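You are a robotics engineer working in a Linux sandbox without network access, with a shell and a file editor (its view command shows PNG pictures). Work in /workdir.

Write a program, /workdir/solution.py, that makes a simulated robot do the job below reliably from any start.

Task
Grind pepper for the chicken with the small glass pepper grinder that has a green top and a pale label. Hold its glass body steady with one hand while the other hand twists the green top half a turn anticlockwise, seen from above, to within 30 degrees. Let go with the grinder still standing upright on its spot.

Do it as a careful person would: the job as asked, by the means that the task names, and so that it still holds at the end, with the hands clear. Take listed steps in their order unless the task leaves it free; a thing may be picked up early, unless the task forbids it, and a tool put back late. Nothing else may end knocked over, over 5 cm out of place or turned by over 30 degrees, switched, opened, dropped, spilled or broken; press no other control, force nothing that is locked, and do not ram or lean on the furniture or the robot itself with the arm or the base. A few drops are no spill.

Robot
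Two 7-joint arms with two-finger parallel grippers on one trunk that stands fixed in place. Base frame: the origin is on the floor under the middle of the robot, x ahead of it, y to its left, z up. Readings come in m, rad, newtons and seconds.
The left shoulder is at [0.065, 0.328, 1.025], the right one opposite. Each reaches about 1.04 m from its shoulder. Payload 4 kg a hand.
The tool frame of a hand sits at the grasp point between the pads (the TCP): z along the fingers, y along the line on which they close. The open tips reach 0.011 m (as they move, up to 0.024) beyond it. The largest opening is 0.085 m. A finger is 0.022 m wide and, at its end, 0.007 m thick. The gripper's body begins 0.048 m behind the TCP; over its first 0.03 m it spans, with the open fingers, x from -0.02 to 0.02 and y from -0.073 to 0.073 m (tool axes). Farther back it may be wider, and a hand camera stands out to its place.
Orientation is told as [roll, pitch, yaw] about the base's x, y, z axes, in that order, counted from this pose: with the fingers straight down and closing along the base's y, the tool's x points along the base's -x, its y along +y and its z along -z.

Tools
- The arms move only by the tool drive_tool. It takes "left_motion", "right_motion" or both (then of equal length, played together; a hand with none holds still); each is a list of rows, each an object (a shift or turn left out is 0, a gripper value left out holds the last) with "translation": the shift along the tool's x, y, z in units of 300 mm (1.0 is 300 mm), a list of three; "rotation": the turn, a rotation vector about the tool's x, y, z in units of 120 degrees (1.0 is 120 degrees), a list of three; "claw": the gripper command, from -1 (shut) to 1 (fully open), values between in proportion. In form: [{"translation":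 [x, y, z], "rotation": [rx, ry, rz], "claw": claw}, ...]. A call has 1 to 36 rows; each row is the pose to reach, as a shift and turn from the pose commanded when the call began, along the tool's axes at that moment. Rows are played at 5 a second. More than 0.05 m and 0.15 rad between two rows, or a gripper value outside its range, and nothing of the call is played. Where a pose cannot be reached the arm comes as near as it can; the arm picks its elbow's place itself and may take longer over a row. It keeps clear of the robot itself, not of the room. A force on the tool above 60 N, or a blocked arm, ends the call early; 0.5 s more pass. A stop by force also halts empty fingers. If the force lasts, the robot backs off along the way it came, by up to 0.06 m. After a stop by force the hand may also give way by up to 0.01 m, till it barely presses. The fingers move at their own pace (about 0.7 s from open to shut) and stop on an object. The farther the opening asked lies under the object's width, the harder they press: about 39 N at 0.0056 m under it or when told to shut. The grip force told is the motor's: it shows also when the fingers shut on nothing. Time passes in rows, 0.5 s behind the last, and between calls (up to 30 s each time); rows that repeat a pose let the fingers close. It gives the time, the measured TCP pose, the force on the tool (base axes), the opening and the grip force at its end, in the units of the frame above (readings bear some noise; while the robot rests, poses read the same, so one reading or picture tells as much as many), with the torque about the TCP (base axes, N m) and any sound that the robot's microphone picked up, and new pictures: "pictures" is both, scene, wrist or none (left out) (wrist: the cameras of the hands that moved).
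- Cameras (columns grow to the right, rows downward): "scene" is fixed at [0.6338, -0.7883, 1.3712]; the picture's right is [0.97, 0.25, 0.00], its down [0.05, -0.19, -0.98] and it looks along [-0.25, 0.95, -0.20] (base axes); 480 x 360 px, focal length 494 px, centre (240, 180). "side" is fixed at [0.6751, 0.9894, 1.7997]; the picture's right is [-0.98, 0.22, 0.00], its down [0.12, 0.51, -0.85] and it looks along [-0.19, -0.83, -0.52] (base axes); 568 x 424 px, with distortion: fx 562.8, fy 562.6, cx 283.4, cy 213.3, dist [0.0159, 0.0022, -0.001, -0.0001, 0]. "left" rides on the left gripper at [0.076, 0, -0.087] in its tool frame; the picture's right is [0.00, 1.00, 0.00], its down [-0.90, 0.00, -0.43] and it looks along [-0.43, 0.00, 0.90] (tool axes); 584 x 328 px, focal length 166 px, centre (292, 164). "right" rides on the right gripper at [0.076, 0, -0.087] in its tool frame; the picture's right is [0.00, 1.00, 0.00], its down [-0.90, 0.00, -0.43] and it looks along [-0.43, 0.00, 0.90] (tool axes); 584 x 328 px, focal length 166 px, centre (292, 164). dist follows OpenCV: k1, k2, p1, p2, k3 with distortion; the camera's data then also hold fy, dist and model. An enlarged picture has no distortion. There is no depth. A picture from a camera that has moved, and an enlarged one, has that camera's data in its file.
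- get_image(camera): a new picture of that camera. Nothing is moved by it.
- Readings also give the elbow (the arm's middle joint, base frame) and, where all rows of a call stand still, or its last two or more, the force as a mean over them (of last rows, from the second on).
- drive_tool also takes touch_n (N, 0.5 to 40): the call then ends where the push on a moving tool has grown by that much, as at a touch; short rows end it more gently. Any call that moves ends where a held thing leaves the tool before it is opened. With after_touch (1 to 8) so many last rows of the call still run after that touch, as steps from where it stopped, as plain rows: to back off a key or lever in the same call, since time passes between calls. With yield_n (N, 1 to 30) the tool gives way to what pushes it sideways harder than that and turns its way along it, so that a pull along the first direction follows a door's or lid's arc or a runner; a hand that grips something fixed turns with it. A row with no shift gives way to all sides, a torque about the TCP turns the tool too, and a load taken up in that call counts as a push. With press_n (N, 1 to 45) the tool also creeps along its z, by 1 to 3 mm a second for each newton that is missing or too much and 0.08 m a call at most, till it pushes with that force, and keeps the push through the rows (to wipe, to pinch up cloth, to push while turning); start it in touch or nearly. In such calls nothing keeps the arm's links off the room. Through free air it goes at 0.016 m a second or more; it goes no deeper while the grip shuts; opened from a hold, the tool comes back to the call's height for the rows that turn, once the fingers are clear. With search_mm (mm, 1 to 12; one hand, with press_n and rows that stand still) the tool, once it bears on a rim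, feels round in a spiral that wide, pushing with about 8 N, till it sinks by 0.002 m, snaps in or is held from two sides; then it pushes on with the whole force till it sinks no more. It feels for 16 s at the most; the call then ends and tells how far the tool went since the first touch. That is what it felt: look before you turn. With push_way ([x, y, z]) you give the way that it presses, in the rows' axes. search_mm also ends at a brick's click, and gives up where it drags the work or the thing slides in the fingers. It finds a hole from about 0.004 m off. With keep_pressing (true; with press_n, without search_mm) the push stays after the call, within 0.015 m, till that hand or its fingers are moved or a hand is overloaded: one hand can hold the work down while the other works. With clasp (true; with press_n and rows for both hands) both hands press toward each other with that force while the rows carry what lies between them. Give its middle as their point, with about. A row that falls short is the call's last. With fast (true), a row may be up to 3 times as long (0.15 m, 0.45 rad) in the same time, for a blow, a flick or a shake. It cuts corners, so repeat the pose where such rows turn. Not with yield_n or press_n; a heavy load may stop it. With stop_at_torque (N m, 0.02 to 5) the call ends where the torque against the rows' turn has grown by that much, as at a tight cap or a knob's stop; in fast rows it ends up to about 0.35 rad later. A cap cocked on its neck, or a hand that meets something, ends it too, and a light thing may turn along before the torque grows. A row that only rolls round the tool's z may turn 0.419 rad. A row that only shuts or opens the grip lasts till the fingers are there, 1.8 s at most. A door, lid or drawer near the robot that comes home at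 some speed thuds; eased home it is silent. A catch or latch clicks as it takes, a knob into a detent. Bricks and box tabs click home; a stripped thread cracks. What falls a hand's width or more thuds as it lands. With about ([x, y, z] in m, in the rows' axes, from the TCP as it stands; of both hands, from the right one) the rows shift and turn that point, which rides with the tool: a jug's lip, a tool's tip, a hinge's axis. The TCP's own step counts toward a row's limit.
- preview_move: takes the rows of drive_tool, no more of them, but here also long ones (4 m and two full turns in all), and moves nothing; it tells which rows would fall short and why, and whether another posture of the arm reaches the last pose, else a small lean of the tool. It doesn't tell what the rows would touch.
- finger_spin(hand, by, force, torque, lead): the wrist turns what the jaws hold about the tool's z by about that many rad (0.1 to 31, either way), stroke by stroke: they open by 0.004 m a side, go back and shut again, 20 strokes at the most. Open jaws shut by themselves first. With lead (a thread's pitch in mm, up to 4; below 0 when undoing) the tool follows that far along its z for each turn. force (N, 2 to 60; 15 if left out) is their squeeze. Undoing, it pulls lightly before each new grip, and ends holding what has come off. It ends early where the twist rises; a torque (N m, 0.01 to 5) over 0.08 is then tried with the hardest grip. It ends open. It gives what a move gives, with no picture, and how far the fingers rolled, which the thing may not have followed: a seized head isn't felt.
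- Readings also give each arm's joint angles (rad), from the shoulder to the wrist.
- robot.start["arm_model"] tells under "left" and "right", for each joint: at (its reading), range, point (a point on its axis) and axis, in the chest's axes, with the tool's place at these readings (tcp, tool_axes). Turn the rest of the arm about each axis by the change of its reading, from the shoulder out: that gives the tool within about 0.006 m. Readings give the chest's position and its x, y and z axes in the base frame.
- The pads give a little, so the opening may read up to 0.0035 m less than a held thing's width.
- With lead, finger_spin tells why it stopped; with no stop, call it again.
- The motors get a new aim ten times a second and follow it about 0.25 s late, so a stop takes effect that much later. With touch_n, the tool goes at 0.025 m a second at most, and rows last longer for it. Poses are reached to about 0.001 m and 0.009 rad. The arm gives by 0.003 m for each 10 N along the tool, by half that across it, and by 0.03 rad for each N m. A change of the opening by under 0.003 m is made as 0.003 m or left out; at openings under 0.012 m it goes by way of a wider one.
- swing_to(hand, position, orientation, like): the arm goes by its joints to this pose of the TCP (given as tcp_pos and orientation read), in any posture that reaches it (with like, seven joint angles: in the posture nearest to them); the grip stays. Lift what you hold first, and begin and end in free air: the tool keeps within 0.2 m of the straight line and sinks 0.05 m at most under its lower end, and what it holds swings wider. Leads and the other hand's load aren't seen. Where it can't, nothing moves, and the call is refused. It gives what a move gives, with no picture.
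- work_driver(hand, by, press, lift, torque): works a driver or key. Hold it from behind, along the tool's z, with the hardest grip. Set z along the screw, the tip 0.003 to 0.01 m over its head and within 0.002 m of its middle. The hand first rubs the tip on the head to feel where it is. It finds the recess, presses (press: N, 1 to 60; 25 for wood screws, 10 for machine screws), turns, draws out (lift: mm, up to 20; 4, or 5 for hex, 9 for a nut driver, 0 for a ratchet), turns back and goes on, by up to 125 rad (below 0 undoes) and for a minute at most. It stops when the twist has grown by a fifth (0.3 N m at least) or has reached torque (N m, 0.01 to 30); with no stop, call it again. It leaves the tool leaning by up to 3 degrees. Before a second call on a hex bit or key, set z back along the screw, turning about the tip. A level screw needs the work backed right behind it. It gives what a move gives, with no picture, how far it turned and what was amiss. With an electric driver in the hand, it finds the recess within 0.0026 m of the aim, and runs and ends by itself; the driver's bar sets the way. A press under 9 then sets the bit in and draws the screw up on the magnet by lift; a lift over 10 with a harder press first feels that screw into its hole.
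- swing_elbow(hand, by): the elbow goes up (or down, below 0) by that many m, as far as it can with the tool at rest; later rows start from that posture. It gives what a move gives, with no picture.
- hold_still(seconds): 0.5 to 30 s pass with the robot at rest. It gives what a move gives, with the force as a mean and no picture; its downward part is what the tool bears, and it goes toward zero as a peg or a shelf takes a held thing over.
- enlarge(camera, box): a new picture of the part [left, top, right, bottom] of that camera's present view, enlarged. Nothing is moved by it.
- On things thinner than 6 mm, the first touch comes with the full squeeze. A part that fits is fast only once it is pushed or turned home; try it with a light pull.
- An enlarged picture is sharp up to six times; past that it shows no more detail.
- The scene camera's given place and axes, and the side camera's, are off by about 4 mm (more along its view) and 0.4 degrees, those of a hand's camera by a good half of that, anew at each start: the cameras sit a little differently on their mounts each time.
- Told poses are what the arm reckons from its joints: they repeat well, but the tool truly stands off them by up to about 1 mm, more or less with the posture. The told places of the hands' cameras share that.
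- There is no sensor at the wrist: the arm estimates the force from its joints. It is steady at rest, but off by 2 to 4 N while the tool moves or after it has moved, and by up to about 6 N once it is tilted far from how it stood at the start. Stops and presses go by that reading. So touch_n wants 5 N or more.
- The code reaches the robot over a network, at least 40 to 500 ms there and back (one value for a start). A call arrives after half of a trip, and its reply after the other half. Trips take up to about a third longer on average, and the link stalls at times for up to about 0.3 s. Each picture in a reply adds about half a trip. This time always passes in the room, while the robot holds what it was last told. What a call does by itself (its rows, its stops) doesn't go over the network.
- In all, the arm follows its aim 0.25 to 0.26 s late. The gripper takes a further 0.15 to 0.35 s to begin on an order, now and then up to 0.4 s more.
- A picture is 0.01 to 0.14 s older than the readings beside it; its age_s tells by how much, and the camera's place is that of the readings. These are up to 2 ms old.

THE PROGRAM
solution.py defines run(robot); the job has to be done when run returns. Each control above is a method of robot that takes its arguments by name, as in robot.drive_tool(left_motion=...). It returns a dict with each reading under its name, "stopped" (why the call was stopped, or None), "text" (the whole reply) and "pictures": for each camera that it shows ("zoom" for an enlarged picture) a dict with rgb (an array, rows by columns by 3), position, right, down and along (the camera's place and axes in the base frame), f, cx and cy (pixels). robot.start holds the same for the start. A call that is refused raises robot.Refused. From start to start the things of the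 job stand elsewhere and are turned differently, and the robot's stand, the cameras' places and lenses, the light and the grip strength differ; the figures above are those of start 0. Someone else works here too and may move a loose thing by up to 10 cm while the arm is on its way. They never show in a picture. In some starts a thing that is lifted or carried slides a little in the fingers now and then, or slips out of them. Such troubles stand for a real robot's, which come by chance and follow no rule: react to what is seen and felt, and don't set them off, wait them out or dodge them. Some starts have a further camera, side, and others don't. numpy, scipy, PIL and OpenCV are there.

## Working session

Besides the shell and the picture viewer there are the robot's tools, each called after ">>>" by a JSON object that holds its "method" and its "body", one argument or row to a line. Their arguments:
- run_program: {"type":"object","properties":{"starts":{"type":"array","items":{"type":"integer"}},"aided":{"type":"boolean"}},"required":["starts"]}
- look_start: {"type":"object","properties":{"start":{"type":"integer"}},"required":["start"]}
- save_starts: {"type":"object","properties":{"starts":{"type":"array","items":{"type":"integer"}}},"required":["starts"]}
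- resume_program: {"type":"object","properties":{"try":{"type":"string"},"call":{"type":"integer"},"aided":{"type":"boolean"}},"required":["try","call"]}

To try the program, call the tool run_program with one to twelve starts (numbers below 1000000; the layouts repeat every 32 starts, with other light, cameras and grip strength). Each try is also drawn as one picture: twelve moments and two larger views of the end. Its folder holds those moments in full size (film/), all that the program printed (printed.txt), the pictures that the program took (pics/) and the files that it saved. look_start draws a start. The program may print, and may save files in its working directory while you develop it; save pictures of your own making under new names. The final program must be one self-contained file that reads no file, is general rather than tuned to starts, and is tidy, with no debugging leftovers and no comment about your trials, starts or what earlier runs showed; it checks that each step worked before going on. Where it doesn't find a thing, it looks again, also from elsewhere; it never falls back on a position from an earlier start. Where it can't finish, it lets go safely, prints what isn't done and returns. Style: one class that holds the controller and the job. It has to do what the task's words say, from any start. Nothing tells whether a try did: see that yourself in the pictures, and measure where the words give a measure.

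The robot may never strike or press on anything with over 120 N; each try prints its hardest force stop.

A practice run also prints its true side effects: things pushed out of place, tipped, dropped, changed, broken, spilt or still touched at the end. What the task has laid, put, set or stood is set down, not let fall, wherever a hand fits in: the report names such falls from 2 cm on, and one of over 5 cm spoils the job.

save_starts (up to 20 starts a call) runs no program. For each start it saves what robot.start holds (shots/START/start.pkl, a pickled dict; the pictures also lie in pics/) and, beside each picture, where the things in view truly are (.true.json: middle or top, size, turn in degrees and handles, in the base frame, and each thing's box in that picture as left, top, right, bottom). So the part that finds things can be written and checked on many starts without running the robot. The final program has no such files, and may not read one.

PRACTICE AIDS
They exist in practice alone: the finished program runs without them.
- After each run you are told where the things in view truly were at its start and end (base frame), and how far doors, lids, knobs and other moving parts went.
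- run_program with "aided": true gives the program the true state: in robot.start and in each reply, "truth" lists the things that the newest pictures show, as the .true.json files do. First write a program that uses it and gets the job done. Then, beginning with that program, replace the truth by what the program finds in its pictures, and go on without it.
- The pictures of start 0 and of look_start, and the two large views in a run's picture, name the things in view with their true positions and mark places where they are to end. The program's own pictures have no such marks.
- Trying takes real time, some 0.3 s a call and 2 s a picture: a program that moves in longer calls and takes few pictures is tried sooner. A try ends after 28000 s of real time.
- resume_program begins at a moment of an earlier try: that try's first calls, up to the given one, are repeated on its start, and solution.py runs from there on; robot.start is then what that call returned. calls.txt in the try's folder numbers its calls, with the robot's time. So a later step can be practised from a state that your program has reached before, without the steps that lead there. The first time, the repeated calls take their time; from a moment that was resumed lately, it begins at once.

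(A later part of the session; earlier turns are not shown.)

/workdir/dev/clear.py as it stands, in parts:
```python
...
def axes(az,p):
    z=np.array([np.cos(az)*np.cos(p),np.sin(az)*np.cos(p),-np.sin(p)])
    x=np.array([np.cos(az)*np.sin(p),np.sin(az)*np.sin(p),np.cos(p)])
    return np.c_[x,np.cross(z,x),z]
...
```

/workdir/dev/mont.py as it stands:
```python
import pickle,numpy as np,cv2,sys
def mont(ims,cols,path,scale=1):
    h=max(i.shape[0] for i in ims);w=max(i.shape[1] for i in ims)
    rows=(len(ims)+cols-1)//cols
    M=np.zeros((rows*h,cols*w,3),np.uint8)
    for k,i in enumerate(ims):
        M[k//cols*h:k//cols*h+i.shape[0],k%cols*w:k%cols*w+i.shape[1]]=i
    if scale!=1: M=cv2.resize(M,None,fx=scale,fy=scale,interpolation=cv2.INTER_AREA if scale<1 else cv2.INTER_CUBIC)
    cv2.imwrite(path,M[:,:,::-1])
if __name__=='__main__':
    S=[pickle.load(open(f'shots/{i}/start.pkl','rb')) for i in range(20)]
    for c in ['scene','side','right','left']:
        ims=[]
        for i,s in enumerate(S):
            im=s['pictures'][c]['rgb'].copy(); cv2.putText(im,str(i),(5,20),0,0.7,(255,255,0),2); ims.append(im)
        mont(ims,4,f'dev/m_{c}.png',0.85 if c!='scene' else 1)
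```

View /workdir/dev/log.png

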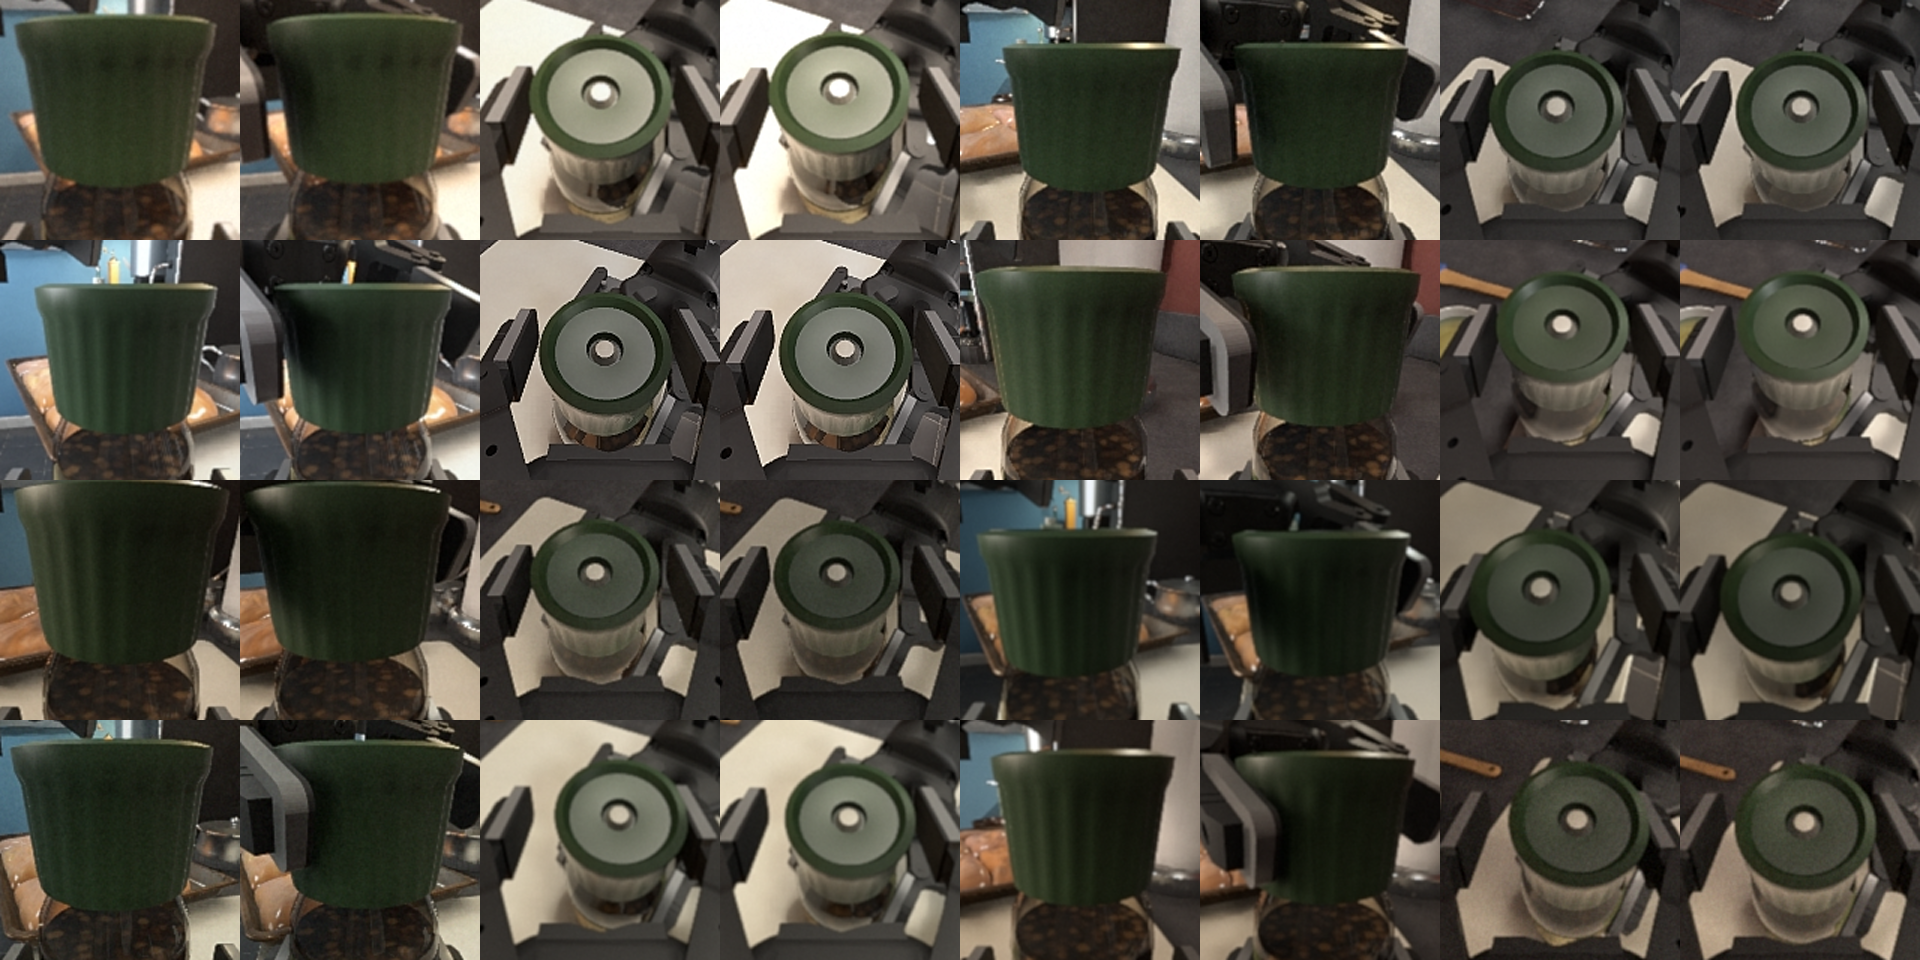

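```bash
cd /workdir; cat > dev/data.py <<'E'
import pickle,glob,json,numpy as np
def load_logs(pattern='runs/00[34]_*'):
    out=[]
    for d in sorted(glob.glob(pattern)):
        try: L=pickle.load(open(d+'/log.pkl','rb'))
        except Exception: continue
        for tag,r in L:
            T={t['name']:t for t in r.get('truth',[])}
            if 'grinder head' in T: out.append((d.split('start')[1],tag,r,np.array(T['grinder head']['centre'])))
    return out
def load_shots():
    out=[]
    for i in range(20):
        s=pickle.load(open(f'shots/{i}/start.pkl','rb'))
        T={t['name']:t for t in json.load(open(f'shots/{i}/pics/000_scene.true.json'))['things']}
        out.append((str(i),'start',s,np.array(T['grinder head']['centre'])))
    return out
E
cat > dev/green.py <<'E'
from data import *
from mont import mont
import cv2
def green(rgb):
    im=cv2.GaussianBlur(rgb.astype(np.float32),(0,0),0.8)
    r,g,b=im[...,0],im[...,1],im[...,2]
    return (g-np.maximum(r,b))/(g+12)
def proj(c,P):
    d=np.asarray(P)-c['position']; z=d@c['along']
    return np.array([c['cx']+c['f']*(d@c['right'])/z, c['cy']+c['f']*(d@c['down'])/z]),z
D=load_logs(); ims=[]
for s,tag,r,c in D+load_shots():
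    if tag not in('look','start'): continue
    o=[]
    for k,p in r['pictures'].items():
        if tag=='start' and k in('left','right'): continue
        u,z=proj(p,c); h=max(2,int(.016*p['f']/z)); u=u.round().astype(int)
        a=p['rgb'][u[1]-h:u[1]+h+1,u[0]-h:u[0]+h+1].reshape(-1,3)
        g=green(p['rgb'])[u[1]-h:u[1]+h+1,u[0]-h:u[0]+h+1]
        o.append(f"{k} {np.median(a,0).astype(int)} {np.percentile(g,25):.2f} {np.median(g):.2f}")
        if tag=='look' and s in('1','8','12','13'): 
            G=np.clip(green(p['rgb'])/.2,0,1); ims.append((np.dstack([G*255]*3)*.75+p['rgb']*.25).astype(np.uint8))
    if tag=='look' or 'truth' not in r: print(s,tag,' | '.join(o))
mont(ims,3,'dev/log.png',0.9)
E
python3 dev/green.py
```

```text
0 look scene [45 50 34] 0.05 0.09 | right [61 72 48] 0.08 0.12 | left [60 70 46] 0.05 0.08
1 look scene [78 84 60] 0.02 0.07 | right [88 94 59] 0.00 0.05 | left [107 109  83] -0.00 0.00
11 look scene [47 59 39] 0.10 0.16 | right [84 99 67] 0.07 0.11 | left [76 83 60] 0.04 0.08
12 look scene [42 52 33] 0.08 0.13 | right [55 65 44] 0.08 0.11 | left [51 60 38] 0.07 0.10
13 look scene [55 61 40] 0.06 0.09 | right [58 67 45] 0.06 0.09 | left [70 80 58] 0.05 0.09
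17 look scene [49 61 39] 0.13 0.14 | right [70 79 50] 0.06 0.09 | left [66 74 50] 0.04 0.07
18 look scene [37 37 25] -0.02 0.01 | right [50 55 34] 0.02 0.07 | left [61 69 44] 0.04 0.09
19 look scene [53 64 42] 0.08 0.11 | right [44 54 36] 0.13 0.15 | left [50 60 40] 0.13 0.14
3 look scene [47 55 39] 0.11 0.12 | right [53 65 41] 0.10 0.13 | left [60 70 50] 0.09 0.11
5 look scene [77 80 63] 0.04 0.07 | right [76 87 64] 0.06 0.09 | left [63 68 52] 0.04 0.07
6 look scene [62 72 49] 0.10 0.11 | right [54 63 41] 0.08 0.11 | left [61 71 50] 0.09 0.12
7 look scene [57 61 36] 0.00 0.02 | right [75 84 53] 0.05 0.08 | left [61 70 45] 0.09 0.11
8 look scene [33 34 22] -0.02 0.02 | right [52 58 37] 0.06 0.09 | left [57 67 43] 0.07 0.10
0 start scene [45 50 34] 0.05 0.09 | side [68 79 58] 0.05 0.09
1 start scene [78 89 62] 0.03 0.08 | side [105 110  85] -0.00 0.02
2 start scene [39 44 30] 0.07 0.11 | side [60 62 41] -0.01 0.02
3 start scene [47 55 38] 0.10 0.12 | side [60 72 54] 0.07 0.14
4 start scene [62 67 40] 0.02 0.05 | side [77 77 52] -0.05 -0.03
5 start scene [77 81 64] 0.04 0.07 | side [62 73 55] 0.05 0.11
6 start scene [61 70 48] 0.09 0.11 | side [65 73 53] 0.02 0.09
7 start scene [54 57 34] -0.00 0.02 | side [52 56 36] 0.03 0.05
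8 start scene [32 33 21] -0.00 0.02 | side [44 49 33] 0.01 0.08
9 start scene [54 57 37] 0.02 0.04 | side [85 91 65] -0.00 0.05
10 start scene [73 82 53] 0.01 0.07 | side [86 92 61] 0.01 0.04
11 start scene [46 58 38] 0.10 0.16 | side [72 81 58] 0.06 0.09
12 start scene [42 52 33] 0.08 0.13 | side [59 66 48] 0.07 0.09
13 start scene [51 55 36] 0.05 0.08 | side [110 129 100] 0.10 0.13
14 start scene [52 54 40] 0.05 0.10 | side [67 79 53] 0.08 0.12
15 start scene [90 99 64] 0.04 0.06 | side [ 93 101  71] 0.03 0.05
16 start scene [38 42 27] 0.04 0.06 | side [48 54 34] 0.06 0.10
17 start scene [47 57 38] 0.13 0.15 | side [85 99 74] 0.08 0.12
18 start scene [36 37 26] -0.03 0.01 | side [33 37 23] 0.02 0.06
19 start scene [53 64 42] 0.08 0.11 | side [51 64 40] 0.12 0.14
```

View /workdir/dev/log.png

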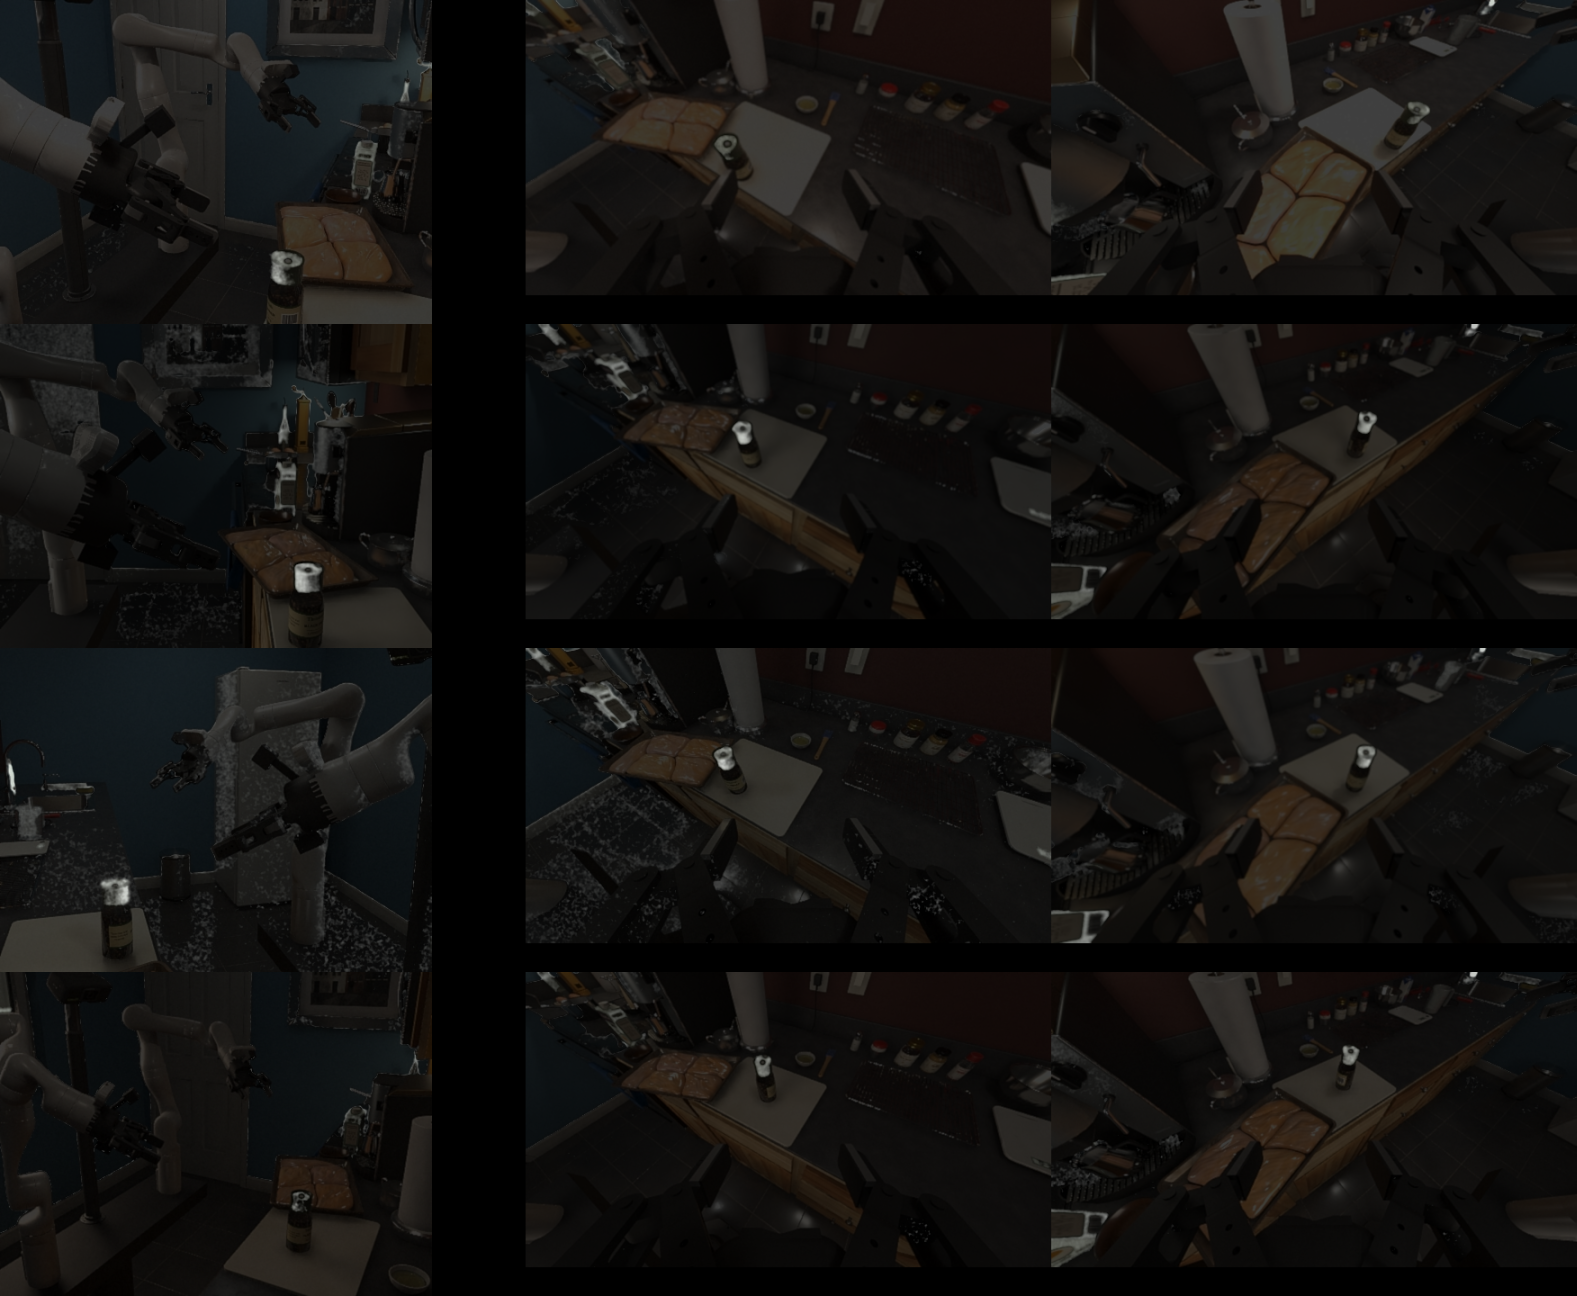

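```bash
cd /workdir; cat > dev/vis.py <<'E'
import math, cv2, numpy as np
from scipy.ndimage import map_coordinates
UP = np.array([0.0, 0.0, 1.0])
CAP_RADIUS = 0.026
CAP_HEIGHT = 0.039

class View:
    """One picture with its camera, prepared for finding the green top."""

    def __init__(self, name, picture):
        self.name = name
        self.eye = np.asarray(picture["position"], float)
        self.axes = np.array([picture["right"], picture["down"], picture["along"]], float)
        self.focal = float(picture["f"])
        self.middle = np.array([picture["cx"], picture["cy"]], float) - 0.5
        rgb = np.asarray(picture["rgb"], np.float32)
        if picture.get("dist") is not None:
            lens = np.array([[self.focal, 0, self.middle[0]], [0, picture["fy"], self.middle[1]], [0, 0, 1]])
            plain = lens.copy()
            plain[1, 1] = self.focal
            rgb = cv2.undistort(rgb, lens, np.asarray(picture["dist"], float), None, plain)
        self.log = np.log(cv2.GaussianBlur(rgb, (0, 0), 0.8) + 10)
        self.rgb = cv2.GaussianBlur(rgb, (0, 0), 0.8)
        chroma = self.log[..., 1:2] - self.log[..., 0::2]
        lit = chroma[(self.rgb.min(axis=2) > 20) & (self.rgb.max(axis=2) < 245)]
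        cast = np.zeros(2)
        for band in (0.3, 0.2, 0.12):
            grey = lit[np.abs(lit - cast).max(axis=1) < band]
            if len(grey) > 100:
                cast = np.median(grey, axis=0)
        self.cast=cast
        over_red, over_blue = np.moveaxis(chroma - cast, 2, 0)
        self.green = np.minimum(over_red + 0.1 * over_blue, over_blue).astype(np.float32)

    def project(self, points):
        local = (points - self.eye) @ self.axes.T
        depth = np.maximum(local[..., 2], 1e-3)
        return self.middle + self.focal * local[..., :2] / depth[..., None], depth
E
cat > dev/green.py <<'E'
from data import *
from mont import mont
from vis import *
D=load_logs(); ims=[]
for s,tag,r,c in D+load_shots():
    if tag not in('look','start'): continue
    o=[]
    for k,p in r['pictures'].items():
        if tag=='start' and k in('left','right'): continue
        V=View(k,p)
        u,z=V.project(c); h=max(2,int(.016*p['f']/z)); u=u.round().astype(int)
        g=V.green[u[1]-h:u[1]+h+1,u[0]-h:u[0]+h+1]
        o.append(f"{k} {V.cast.round(2)} {np.percentile(g,25):.2f} {np.median(g):.2f}")
    if tag=='look' or 'truth' not in r: print(s,tag,' | '.join(o))
for s,tag,r,c in D:
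    if s in('1','8','18','5'):
        for t,k in (('look','right'),('standoff','left'),('twist in','left')):
            if tag==t:
                p=r['pictures'][k];G=np.clip(View(k,p).green/.2,0,1); ims.append((np.dstack([G*255]*3)*.75+p['rgb']*.25).astype(np.uint8))
mont(ims,3,'dev/log.png',0.9)
E
python3 dev/green.py
```

```text
0 look scene [-0.03  0.09] 0.11 0.16 | right [-0.03  0.08] 0.14 0.19 | left [-0.05  0.1 ] 0.11 0.15
1 look scene [-0.05  0.06] 0.10 0.15 | right [-0.12  0.08] 0.14 0.20 | left [-0.07  0.07] 0.05 0.09
11 look scene [-0.05  0.04] 0.20 0.26 | right [-0.03  0.03] 0.13 0.19 | left [-0.08  0.06] 0.13 0.18
12 look scene [-0.02  0.05] 0.14 0.19 | right [-0.03  0.04] 0.13 0.17 | left [-0.06  0.08] 0.14 0.19
13 look scene [-0.01  0.06] 0.10 0.13 | right [-0.02  0.05] 0.11 0.15 | left [-0.04  0.07] 0.10 0.15
17 look scene [-0.05  0.05] 0.23 0.24 | right [-0.1   0.07] 0.19 0.22 | left [-0.08  0.08] 0.14 0.18
18 look scene [-0.1  0.1] 0.07 0.10 | right [-0.1   0.08] 0.15 0.20 | left [-0.09  0.08] 0.15 0.21
19 look scene [-0.04  0.06] 0.15 0.19 | right [-0.01  0.03] 0.18 0.20 | left [-0.02  0.05] 0.19 0.20
3 look scene [-0.    0.02] 0.15 0.16 | right [-0.04  0.04] 0.18 0.21 | left [-0.04  0.03] 0.16 0.18
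5 look scene [-0.03  0.01] 0.09 0.13 | right [-0.02 -0.01] 0.11 0.13 | left [-0.06  0.03] 0.11 0.15
6 look scene [-0.07  0.04] 0.21 0.22 | right [-0.08  0.05] 0.19 0.22 | left [-0.06  0.04] 0.18 0.22
7 look scene [-0.13  0.11] 0.16 0.18 | right [-0.1   0.09] 0.16 0.22 | left [-0.07  0.07] 0.19 0.22
8 look scene [-0.1   0.11] 0.11 0.15 | right [-0.08  0.07] 0.16 0.20 | left [-0.06  0.07] 0.16 0.20
0 start scene [-0.04  0.09] 0.11 0.16 | side [0.   0.06] 0.07 0.12
1 start scene [-0.06  0.06] 0.12 0.17 | side [-0.07  0.05] 0.09 0.11
2 start scene [-0.02  0.05] 0.12 0.17 | side [-0.09  0.07] 0.09 0.13
3 start scene [0.   0.02] 0.14 0.15 | side [-0.01  0.01] 0.13 0.20
4 start scene [-0.08  0.15] 0.13 0.16 | side [-0.11  0.1 ] 0.07 0.10
5 start scene [-0.05  0.01] 0.11 0.15 | side [-0.02 -0.01] 0.10 0.18
6 start scene [-0.07  0.03] 0.20 0.21 | side [-0.06  0.05] 0.12 0.18
7 start scene [-0.13  0.11] 0.15 0.18 | side [-0.11  0.09] 0.16 0.20
8 start scene [-0.1   0.11] 0.12 0.15 | side [-0.08  0.08] 0.11 0.19
9 start scene [-0.09  0.08] 0.13 0.15 | side [-0.08  0.06] 0.11 0.17
10 start scene [-0.06  0.09] 0.09 0.16 | side [-0.1   0.11] 0.12 0.16
11 start scene [-0.04  0.03] 0.19 0.25 | side [-0.06  0.05] 0.16 0.18
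12 start scene [-0.02  0.06] 0.13 0.19 | side [-0.06  0.08] 0.16 0.18
13 start scene [-0.01  0.06] 0.09 0.11 | side [0.01 0.04] 0.11 0.15
14 start scene [-0.05  0.05] 0.15 0.19 | side [-0.04  0.04] 0.15 0.20
15 start scene [-0.06  0.11] 0.13 0.15 | side [-0.05  0.1 ] 0.11 0.12
16 start scene [-0.05  0.1 ] 0.12 0.14 | side [-0.08  0.1 ] 0.16 0.21
17 start scene [-0.05  0.05] 0.22 0.25 | side [-0.01  0.02] 0.12 0.16
18 start scene [-0.1  0.1] 0.07 0.10 | side [-0.09  0.09] 0.14 0.19
19 start scene [-0.04  0.06] 0.14 0.19 | side [-0.02  0.05] 0.18 0.21
```

View /workdir/dev/log.png

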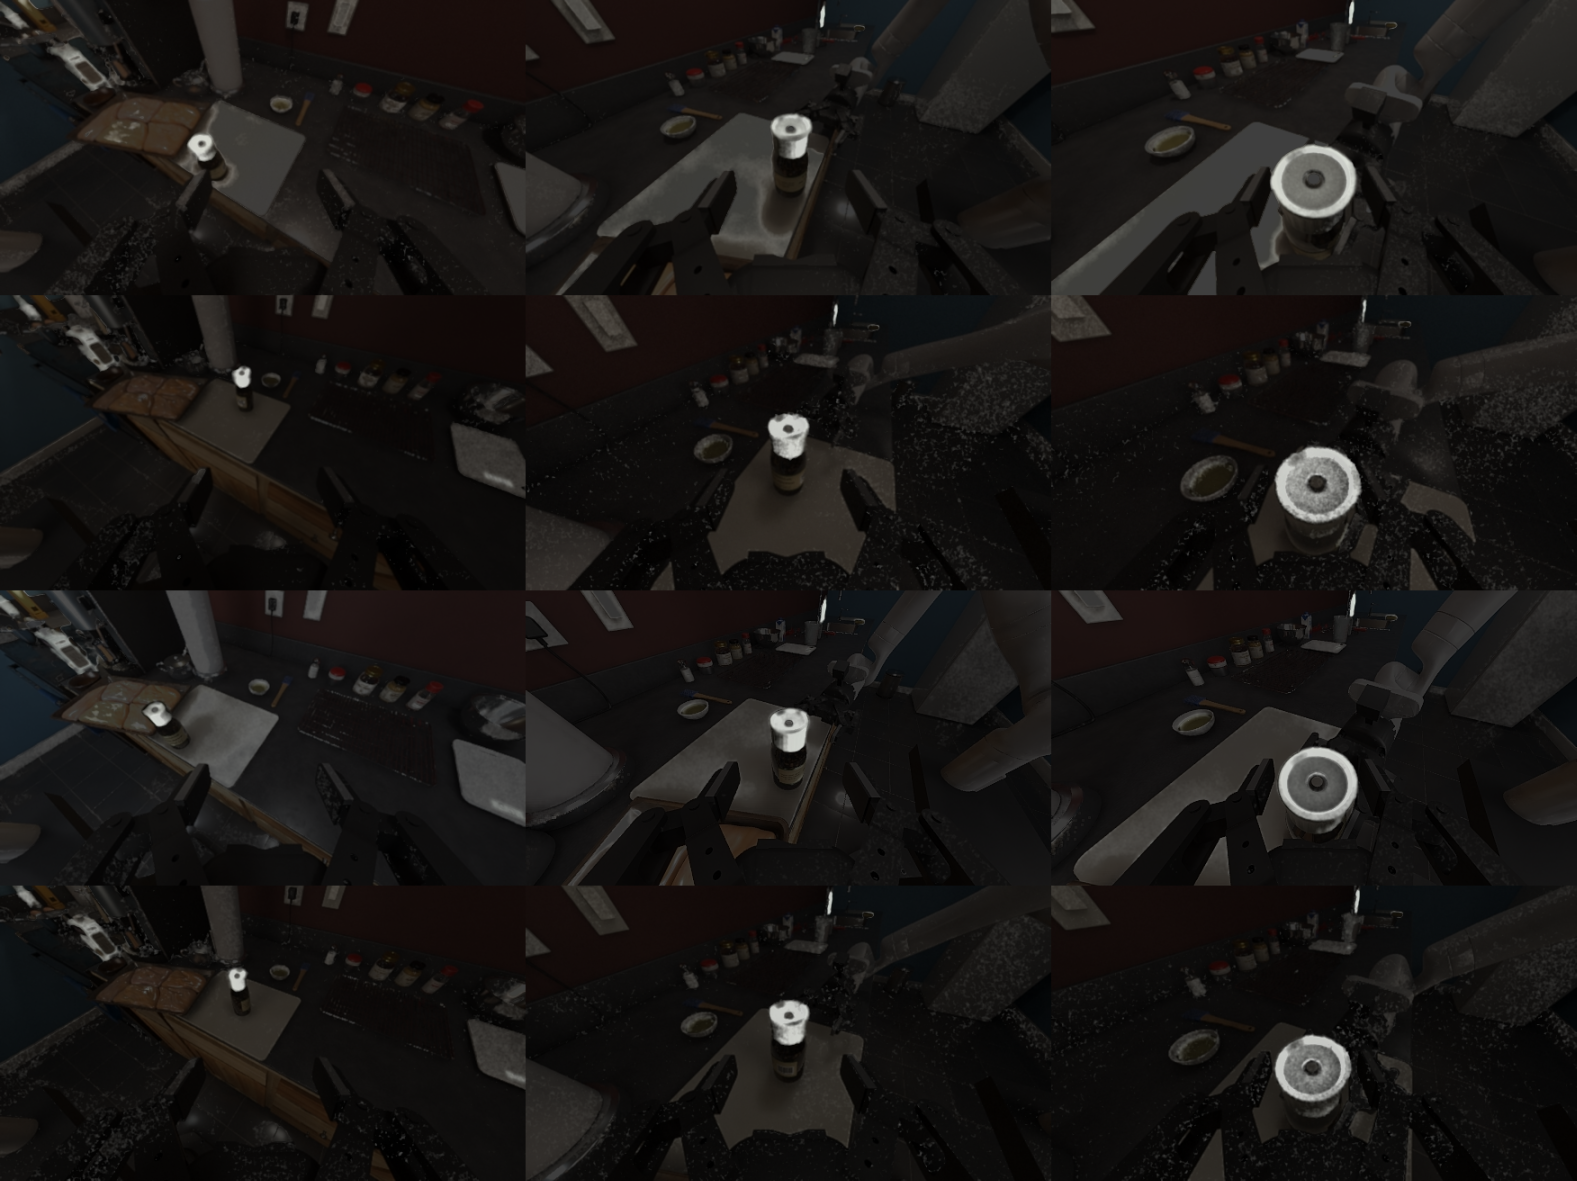

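```bash
cd /workdir; python3 - <<'E'
s=open('dev/vis.py').read()
s=s[:s.index("        self.log = np.log")]+'''        self.rgb = cv2.GaussianBlur(rgb, (0, 0), 0.8)
        self.green = self.greenness(self.rgb)

    @staticmethod
    def greenness(rgb):
        """0 to 1 for each pixel, after taking out the colour cast of the grey things in view."""
        log = np.log(rgb + 10)
        chroma = log[..., 1:2] - log[..., 0::2]
        brightest = rgb.max(axis=2)
        lit = chroma[(rgb.min(axis=2) > 20) & (brightest < 245)]
        cast = np.zeros(2)
        for band in (0.3, 0.2, 0.12):
            grey = lit[np.abs(lit - cast).max(axis=1) < band]
            if len(grey) > 100:
                cast = np.median(grey, axis=0)
        over_red, over_blue = np.moveaxis(chroma - cast, 2, 0)
        green = np.minimum(over_red + 0.1 * over_blue, over_blue)
        return (np.clip((green - 0.03) / 0.14, 0, 1) * (brightest < 230)).astype(np.float32)

    def project(self, points):
        local = (points - self.eye) @ self.axes.T
        depth = np.maximum(local[..., 2], 1e-3)
        return self.middle + self.focal * local[..., :2] / depth[..., None], depth

    def likeness(self, places):
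        """For each place: how much greener a top standing there looks than what is around it."""
        pixel, depth = self.project(places)
        radius = self.focal * CAP_RADIUS / depth
        sums = cv2.integral(self.green)
        size = np.array(self.green.shape[::-1])

        def box(half):
            low = np.clip(np.rint(pixel + 0.5 - half[:, None]), 0, size).astype(int)
            high = np.clip(np.rint(pixel + 0.5 + half[:, None]), 0, size).astype(int)
            total = (sums[high[:, 1], high[:, 0]] - sums[low[:, 1], high[:, 0]]
                     - sums[high[:, 1], low[:, 0]] + sums[low[:, 1], low[:, 0]])
            return total, (high - low).prod(axis=1)

        inner, _ = box(0.85 * radius)
        near, near_area = box(1.25 * radius)
        wide, wide_area = box(1.9 * radius)
        score = inner / (1.7 * radius) ** 2 - 2 * (wide - near) / np.maximum(wide_area - near_area, 1)
        return np.where(depth > 0.05, np.clip(score, 0, 1), 0)

    def outline(self, centre):
        """Points of the top that make its outline here, as offsets from its centre, and their outward normals."""
        angle = np.linspace(0, 2 * math.pi, 48, endpoint=False)
        ring = np.column_stack([np.cos(angle), np.sin(angle), 0 * angle])
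        corners = CAP_RADIUS * ring + UP * CAP_HEIGHT / 2
        sight = self.eye - centre
        if sight[2] < 1.1 * np.linalg.norm(sight[:2]):
            corners = np.vstack([corners, SKIRT * ring - UP * CAP_HEIGHT / 2])
        pixel, _ = self.project(centre + corners)
        hull = cv2.convexHull(pixel.astype(np.float32), returnPoints=False)[:, 0]
        hull = np.append(hull, hull[0])
        length = np.append(0, np.cumsum(np.linalg.norm(np.diff(pixel[hull], axis=0), axis=1)))
        along = np.linspace(0, length[-1], 72, endpoint=False)
        points = np.column_stack([np.interp(along, length, axis) for axis in corners[hull].T])
        pixel, _ = self.project(centre + points)
        tangent = np.roll(pixel, -1, axis=0) - np.roll(pixel, 1, axis=0)
        normal = tangent[:, ::-1] * [1, -1] / np.linalg.norm(tangent, axis=1, keepdims=True)
        return points, normal * np.sign(np.sum(normal * (pixel - pixel.mean(axis=0))))

    def edges(self, centre, span, fine):
        points, normal = self.outline(centre)
        pixel, depth = self.project(centre + points)
        steps = np.arange(-span, span + 0.1, 0.25)
        path = (pixel[:, None] + steps[:, None] * normal[:, None]).astype(np.float32)
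        def drop(image, w):
            a, b = (path + side * w * normal[:, None].astype(np.float32) for side in (-1, 1))
            return (cv2.remap(image, a, None, cv2.INTER_LINEAR, borderMode=cv2.BORDER_REPLICATE)
                    - cv2.remap(image, b, None, cv2.INTER_LINEAR, borderMode=cv2.BORDER_REPLICATE))
        strength = drop(self.green, 1.5)
        weight = np.clip(strength.max(axis=1), 0, 0.5) * 2
        if fine:
            strength = np.linalg.norm(drop(self.rgb, 0.75), axis=2) * np.clip(strength, 0, None)**POW
        else:
            strength = strength * (1 - 0.3 * (steps / span) ** 2)
        miss = steps[strength.argmax(axis=1)]
        ray = (pixel - self.middle) / self.focal
        slope = (normal @ self.axes[:2] - np.sum(normal * ray, axis=1, keepdims=True) * self.axes[2])
        return miss, weight, slope * (self.focal / depth)[:, None]

    def fit(self, guess):
        centre = np.array(guess, float)
        radius = self.focal * CAP_RADIUS / self.project(centre)[1]
        for span, fine in [(0.5 * radius, False)] * 3 + [(0.25 * radius, False)] * 2 + [(2.5, FINE)] * 3:
            span = max(span, 2.5)
            miss, weight, slope = self.edges(centre, span, fine)
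            shift = np.zeros(3)
            for scale in (0.8, 0.5, 0.3, 0.3):
                w = weight / (1 + ((miss - slope @ shift) / (scale * span)) ** 2) ** 2
                normal = slope.T @ (slope * w[:, None])
                shift = np.linalg.solve(normal + np.eye(3) / 0.01 ** 2, slope.T @ (w * miss))
            centre += shift
        support = np.mean(weight * (np.abs(miss - slope @ shift) < 1.5))
        return centre, normal / 18, support
SKIRT=0.025; POW=1; FINE=True
def search(views):
    grid = np.mgrid[0.35:1.05:0.01, -0.45:0.45:0.01, 0.95:1.2:0.01].reshape(3, -1).T
    sc=np.array([v.likeness(grid) for v in views])
    tot=sc.sum(0)-0.5*sc.max(0)
    i=tot.argmax()
    far=np.linalg.norm(grid-grid[i],axis=1)>.08
    return grid[i], sc[:,i], tot[i], tot[far].max()
'''
open('dev/vis.py','w').write(s)
E
cat > dev/t1.py <<'E'
from data import *
import vis,time
from vis import *
from scipy.spatial.transform import Rotation as Rot
D=load_logs()
for s,tag,r,c in D:
    if tag=='look':
        t=time.time();V=[View(k,p) for k,p in r['pictures'].items()]
        g,sc,a,b=search(V); g2,sc2,a2,b2=search(V[1:])
        print(s,((g-c)*1000).round(),sc.round(2),round(a,2),round(b,2),'| wrists',((g2-c)*1000).round(),round(a2,2),round(b2,2),round(time.time()-t,2))
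rng=np.random.default_rng(0)
res={}
for s,tag,r,c in D:
    for k in('left','right'):
        if k in r['pictures'] and (tag,k) in (('look','left'),('look','right'),('above','left'),('above','right'),('standoff','left'),('standoff','right'),('hold in','right'),('twist in','left'),('hold out','right'),('twist out','left')):
            V=View(k,r['pictures'][k])
            e,I,sup=V.fit(c+rng.normal(0,.003,3))
            z=c-V.eye; z/=np.linalg.norm(z); x=V.axes[0]-z*(V.axes[0]@z); x/=np.linalg.norm(x); y=np.cross(z,x)
            res.setdefault((tag,k),[]).append(np.r_[np.array([x,y,z])@(e-c)*1000,sup])
for k,v in res.items():
    v=np.array(v); print(k,'mean',v.mean(0).round(2),'sd',v.std(0).round(2),'minsup',v[:,3].min().round(2))
for k in 'left','right':
  A=np.array(res['standoff',k]);B=np.array(res['twist in' if k=='left' else 'hold in',k]);print(k,(A-B).std(0).round(2))
E
python3 dev/t1.py
```

```text
0 [-8.  3. -1.] [0.65 0.78 0.77] 1.81 0.4 | wrists [-8.  3. -1.] 1.16 0.39 0.34
1 [-5. -2. -1.] [0.66 0.76 0.55] 1.59 0.37 | wrists [-5. -2.  9.] 1.05 0.37 0.3
11 [-3.  1. -1.] [0.81 0.83 0.79] 2.02 0.47 | wrists [-3.  1. -1.] 1.21 0.41 0.29
12 [-1. -3. -1.] [0.73 0.82 0.77] 1.91 0.44 | wrists [-1. -3. -1.] 1.18 0.38 0.28
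13 [ 1. -1. -1.] [0.64 0.79 0.74] 1.77 0.39 | wrists [ 1. -1. -1.] 1.13 0.35 0.29
17 [-9. -3. -1.] [0.83 0.94 0.75] 2.06 0.55 | wrists [  1.  -3. -11.] 1.23 0.43 0.3
18 [ -3.   6. -11.] [0.5  0.86 0.85] 1.78 0.42 | wrists [ -3.   6. -11.] 1.29 0.42 0.3
19 [-3. -2. -1.] [0.82 0.9  0.79] 2.07 0.46 | wrists [-3.  8. -1.] 1.33 0.46 0.29
3 [  1.   1. -11.] [0.83 0.83 0.86] 2.09 0.47 | wrists [  1.   1. -11.] 1.26 0.41 0.29
5 [-6. -1. -1.] [0.44 0.68 0.72] 1.47 0.35 | wrists [ -6.  -1. -11.] 1.06 0.34 0.28
6 [  2.   0. -11.] [0.91 0.9  0.78] 2.13 0.85 | wrists [-8.  0. -1.] 1.33 0.43 0.29
7 [ 0. -6. -1.] [0.91 0.86 0.85] 2.17 0.76 | wrists [ 0. -6. -1.] 1.28 0.43 0.29
8 [ 2.  1. -1.] [0.62 0.85 0.82] 1.86 0.42 | wrists [-8.  1. -1.] 1.25 0.44 0.29
('look', 'left') mean [ 0.52  4.78 20.78  0.93] sd [ 2.38  2.59 10.1   0.06] minsup 0.77
('look', 'right') mean [ 0.16  5.32 15.97  0.92] sd [ 1.91  2.37 14.51  0.06] minsup 0.76
('above', 'left') mean [0.84 4.48 6.46 0.85] sd [1.77 1.66 3.25 0.07] minsup 0.76
('above', 'right') mean [-0.1   5.31 13.92  0.87] sd [1.64 1.64 4.06 0.04] minsup 0.83
('standoff', 'left') mean [0.95 4.13 3.32 0.82] sd [1.72 1.64 3.37 0.06] minsup 0.7
('standoff', 'right') mean [-0.45  4.24  5.65  0.82] sd [1.31 1.74 4.28 0.09] minsup 0.59
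('hold in', 'right') mean [-0.4   4.68  1.95  0.74] sd [1.44 1.64 2.45 0.08] minsup 0.58
('twist in', 'left') mean [0.79 3.7  0.04 0.97] sd [1.68 1.5  3.01 0.04] minsup 0.85
('hold out', 'right') mean [-0.42  4.18  6.9   0.83] sd [1.37 1.89 4.41 0.05] minsup 0.72
('twist out', 'left') mean [0.95 4.65 4.44 0.9 ] sd [2.06 1.68 3.38 0.04] minsup 0.83
left [0.65 1.29 1.74 0.08]
right [0.6  0.71 3.25 0.09]
```

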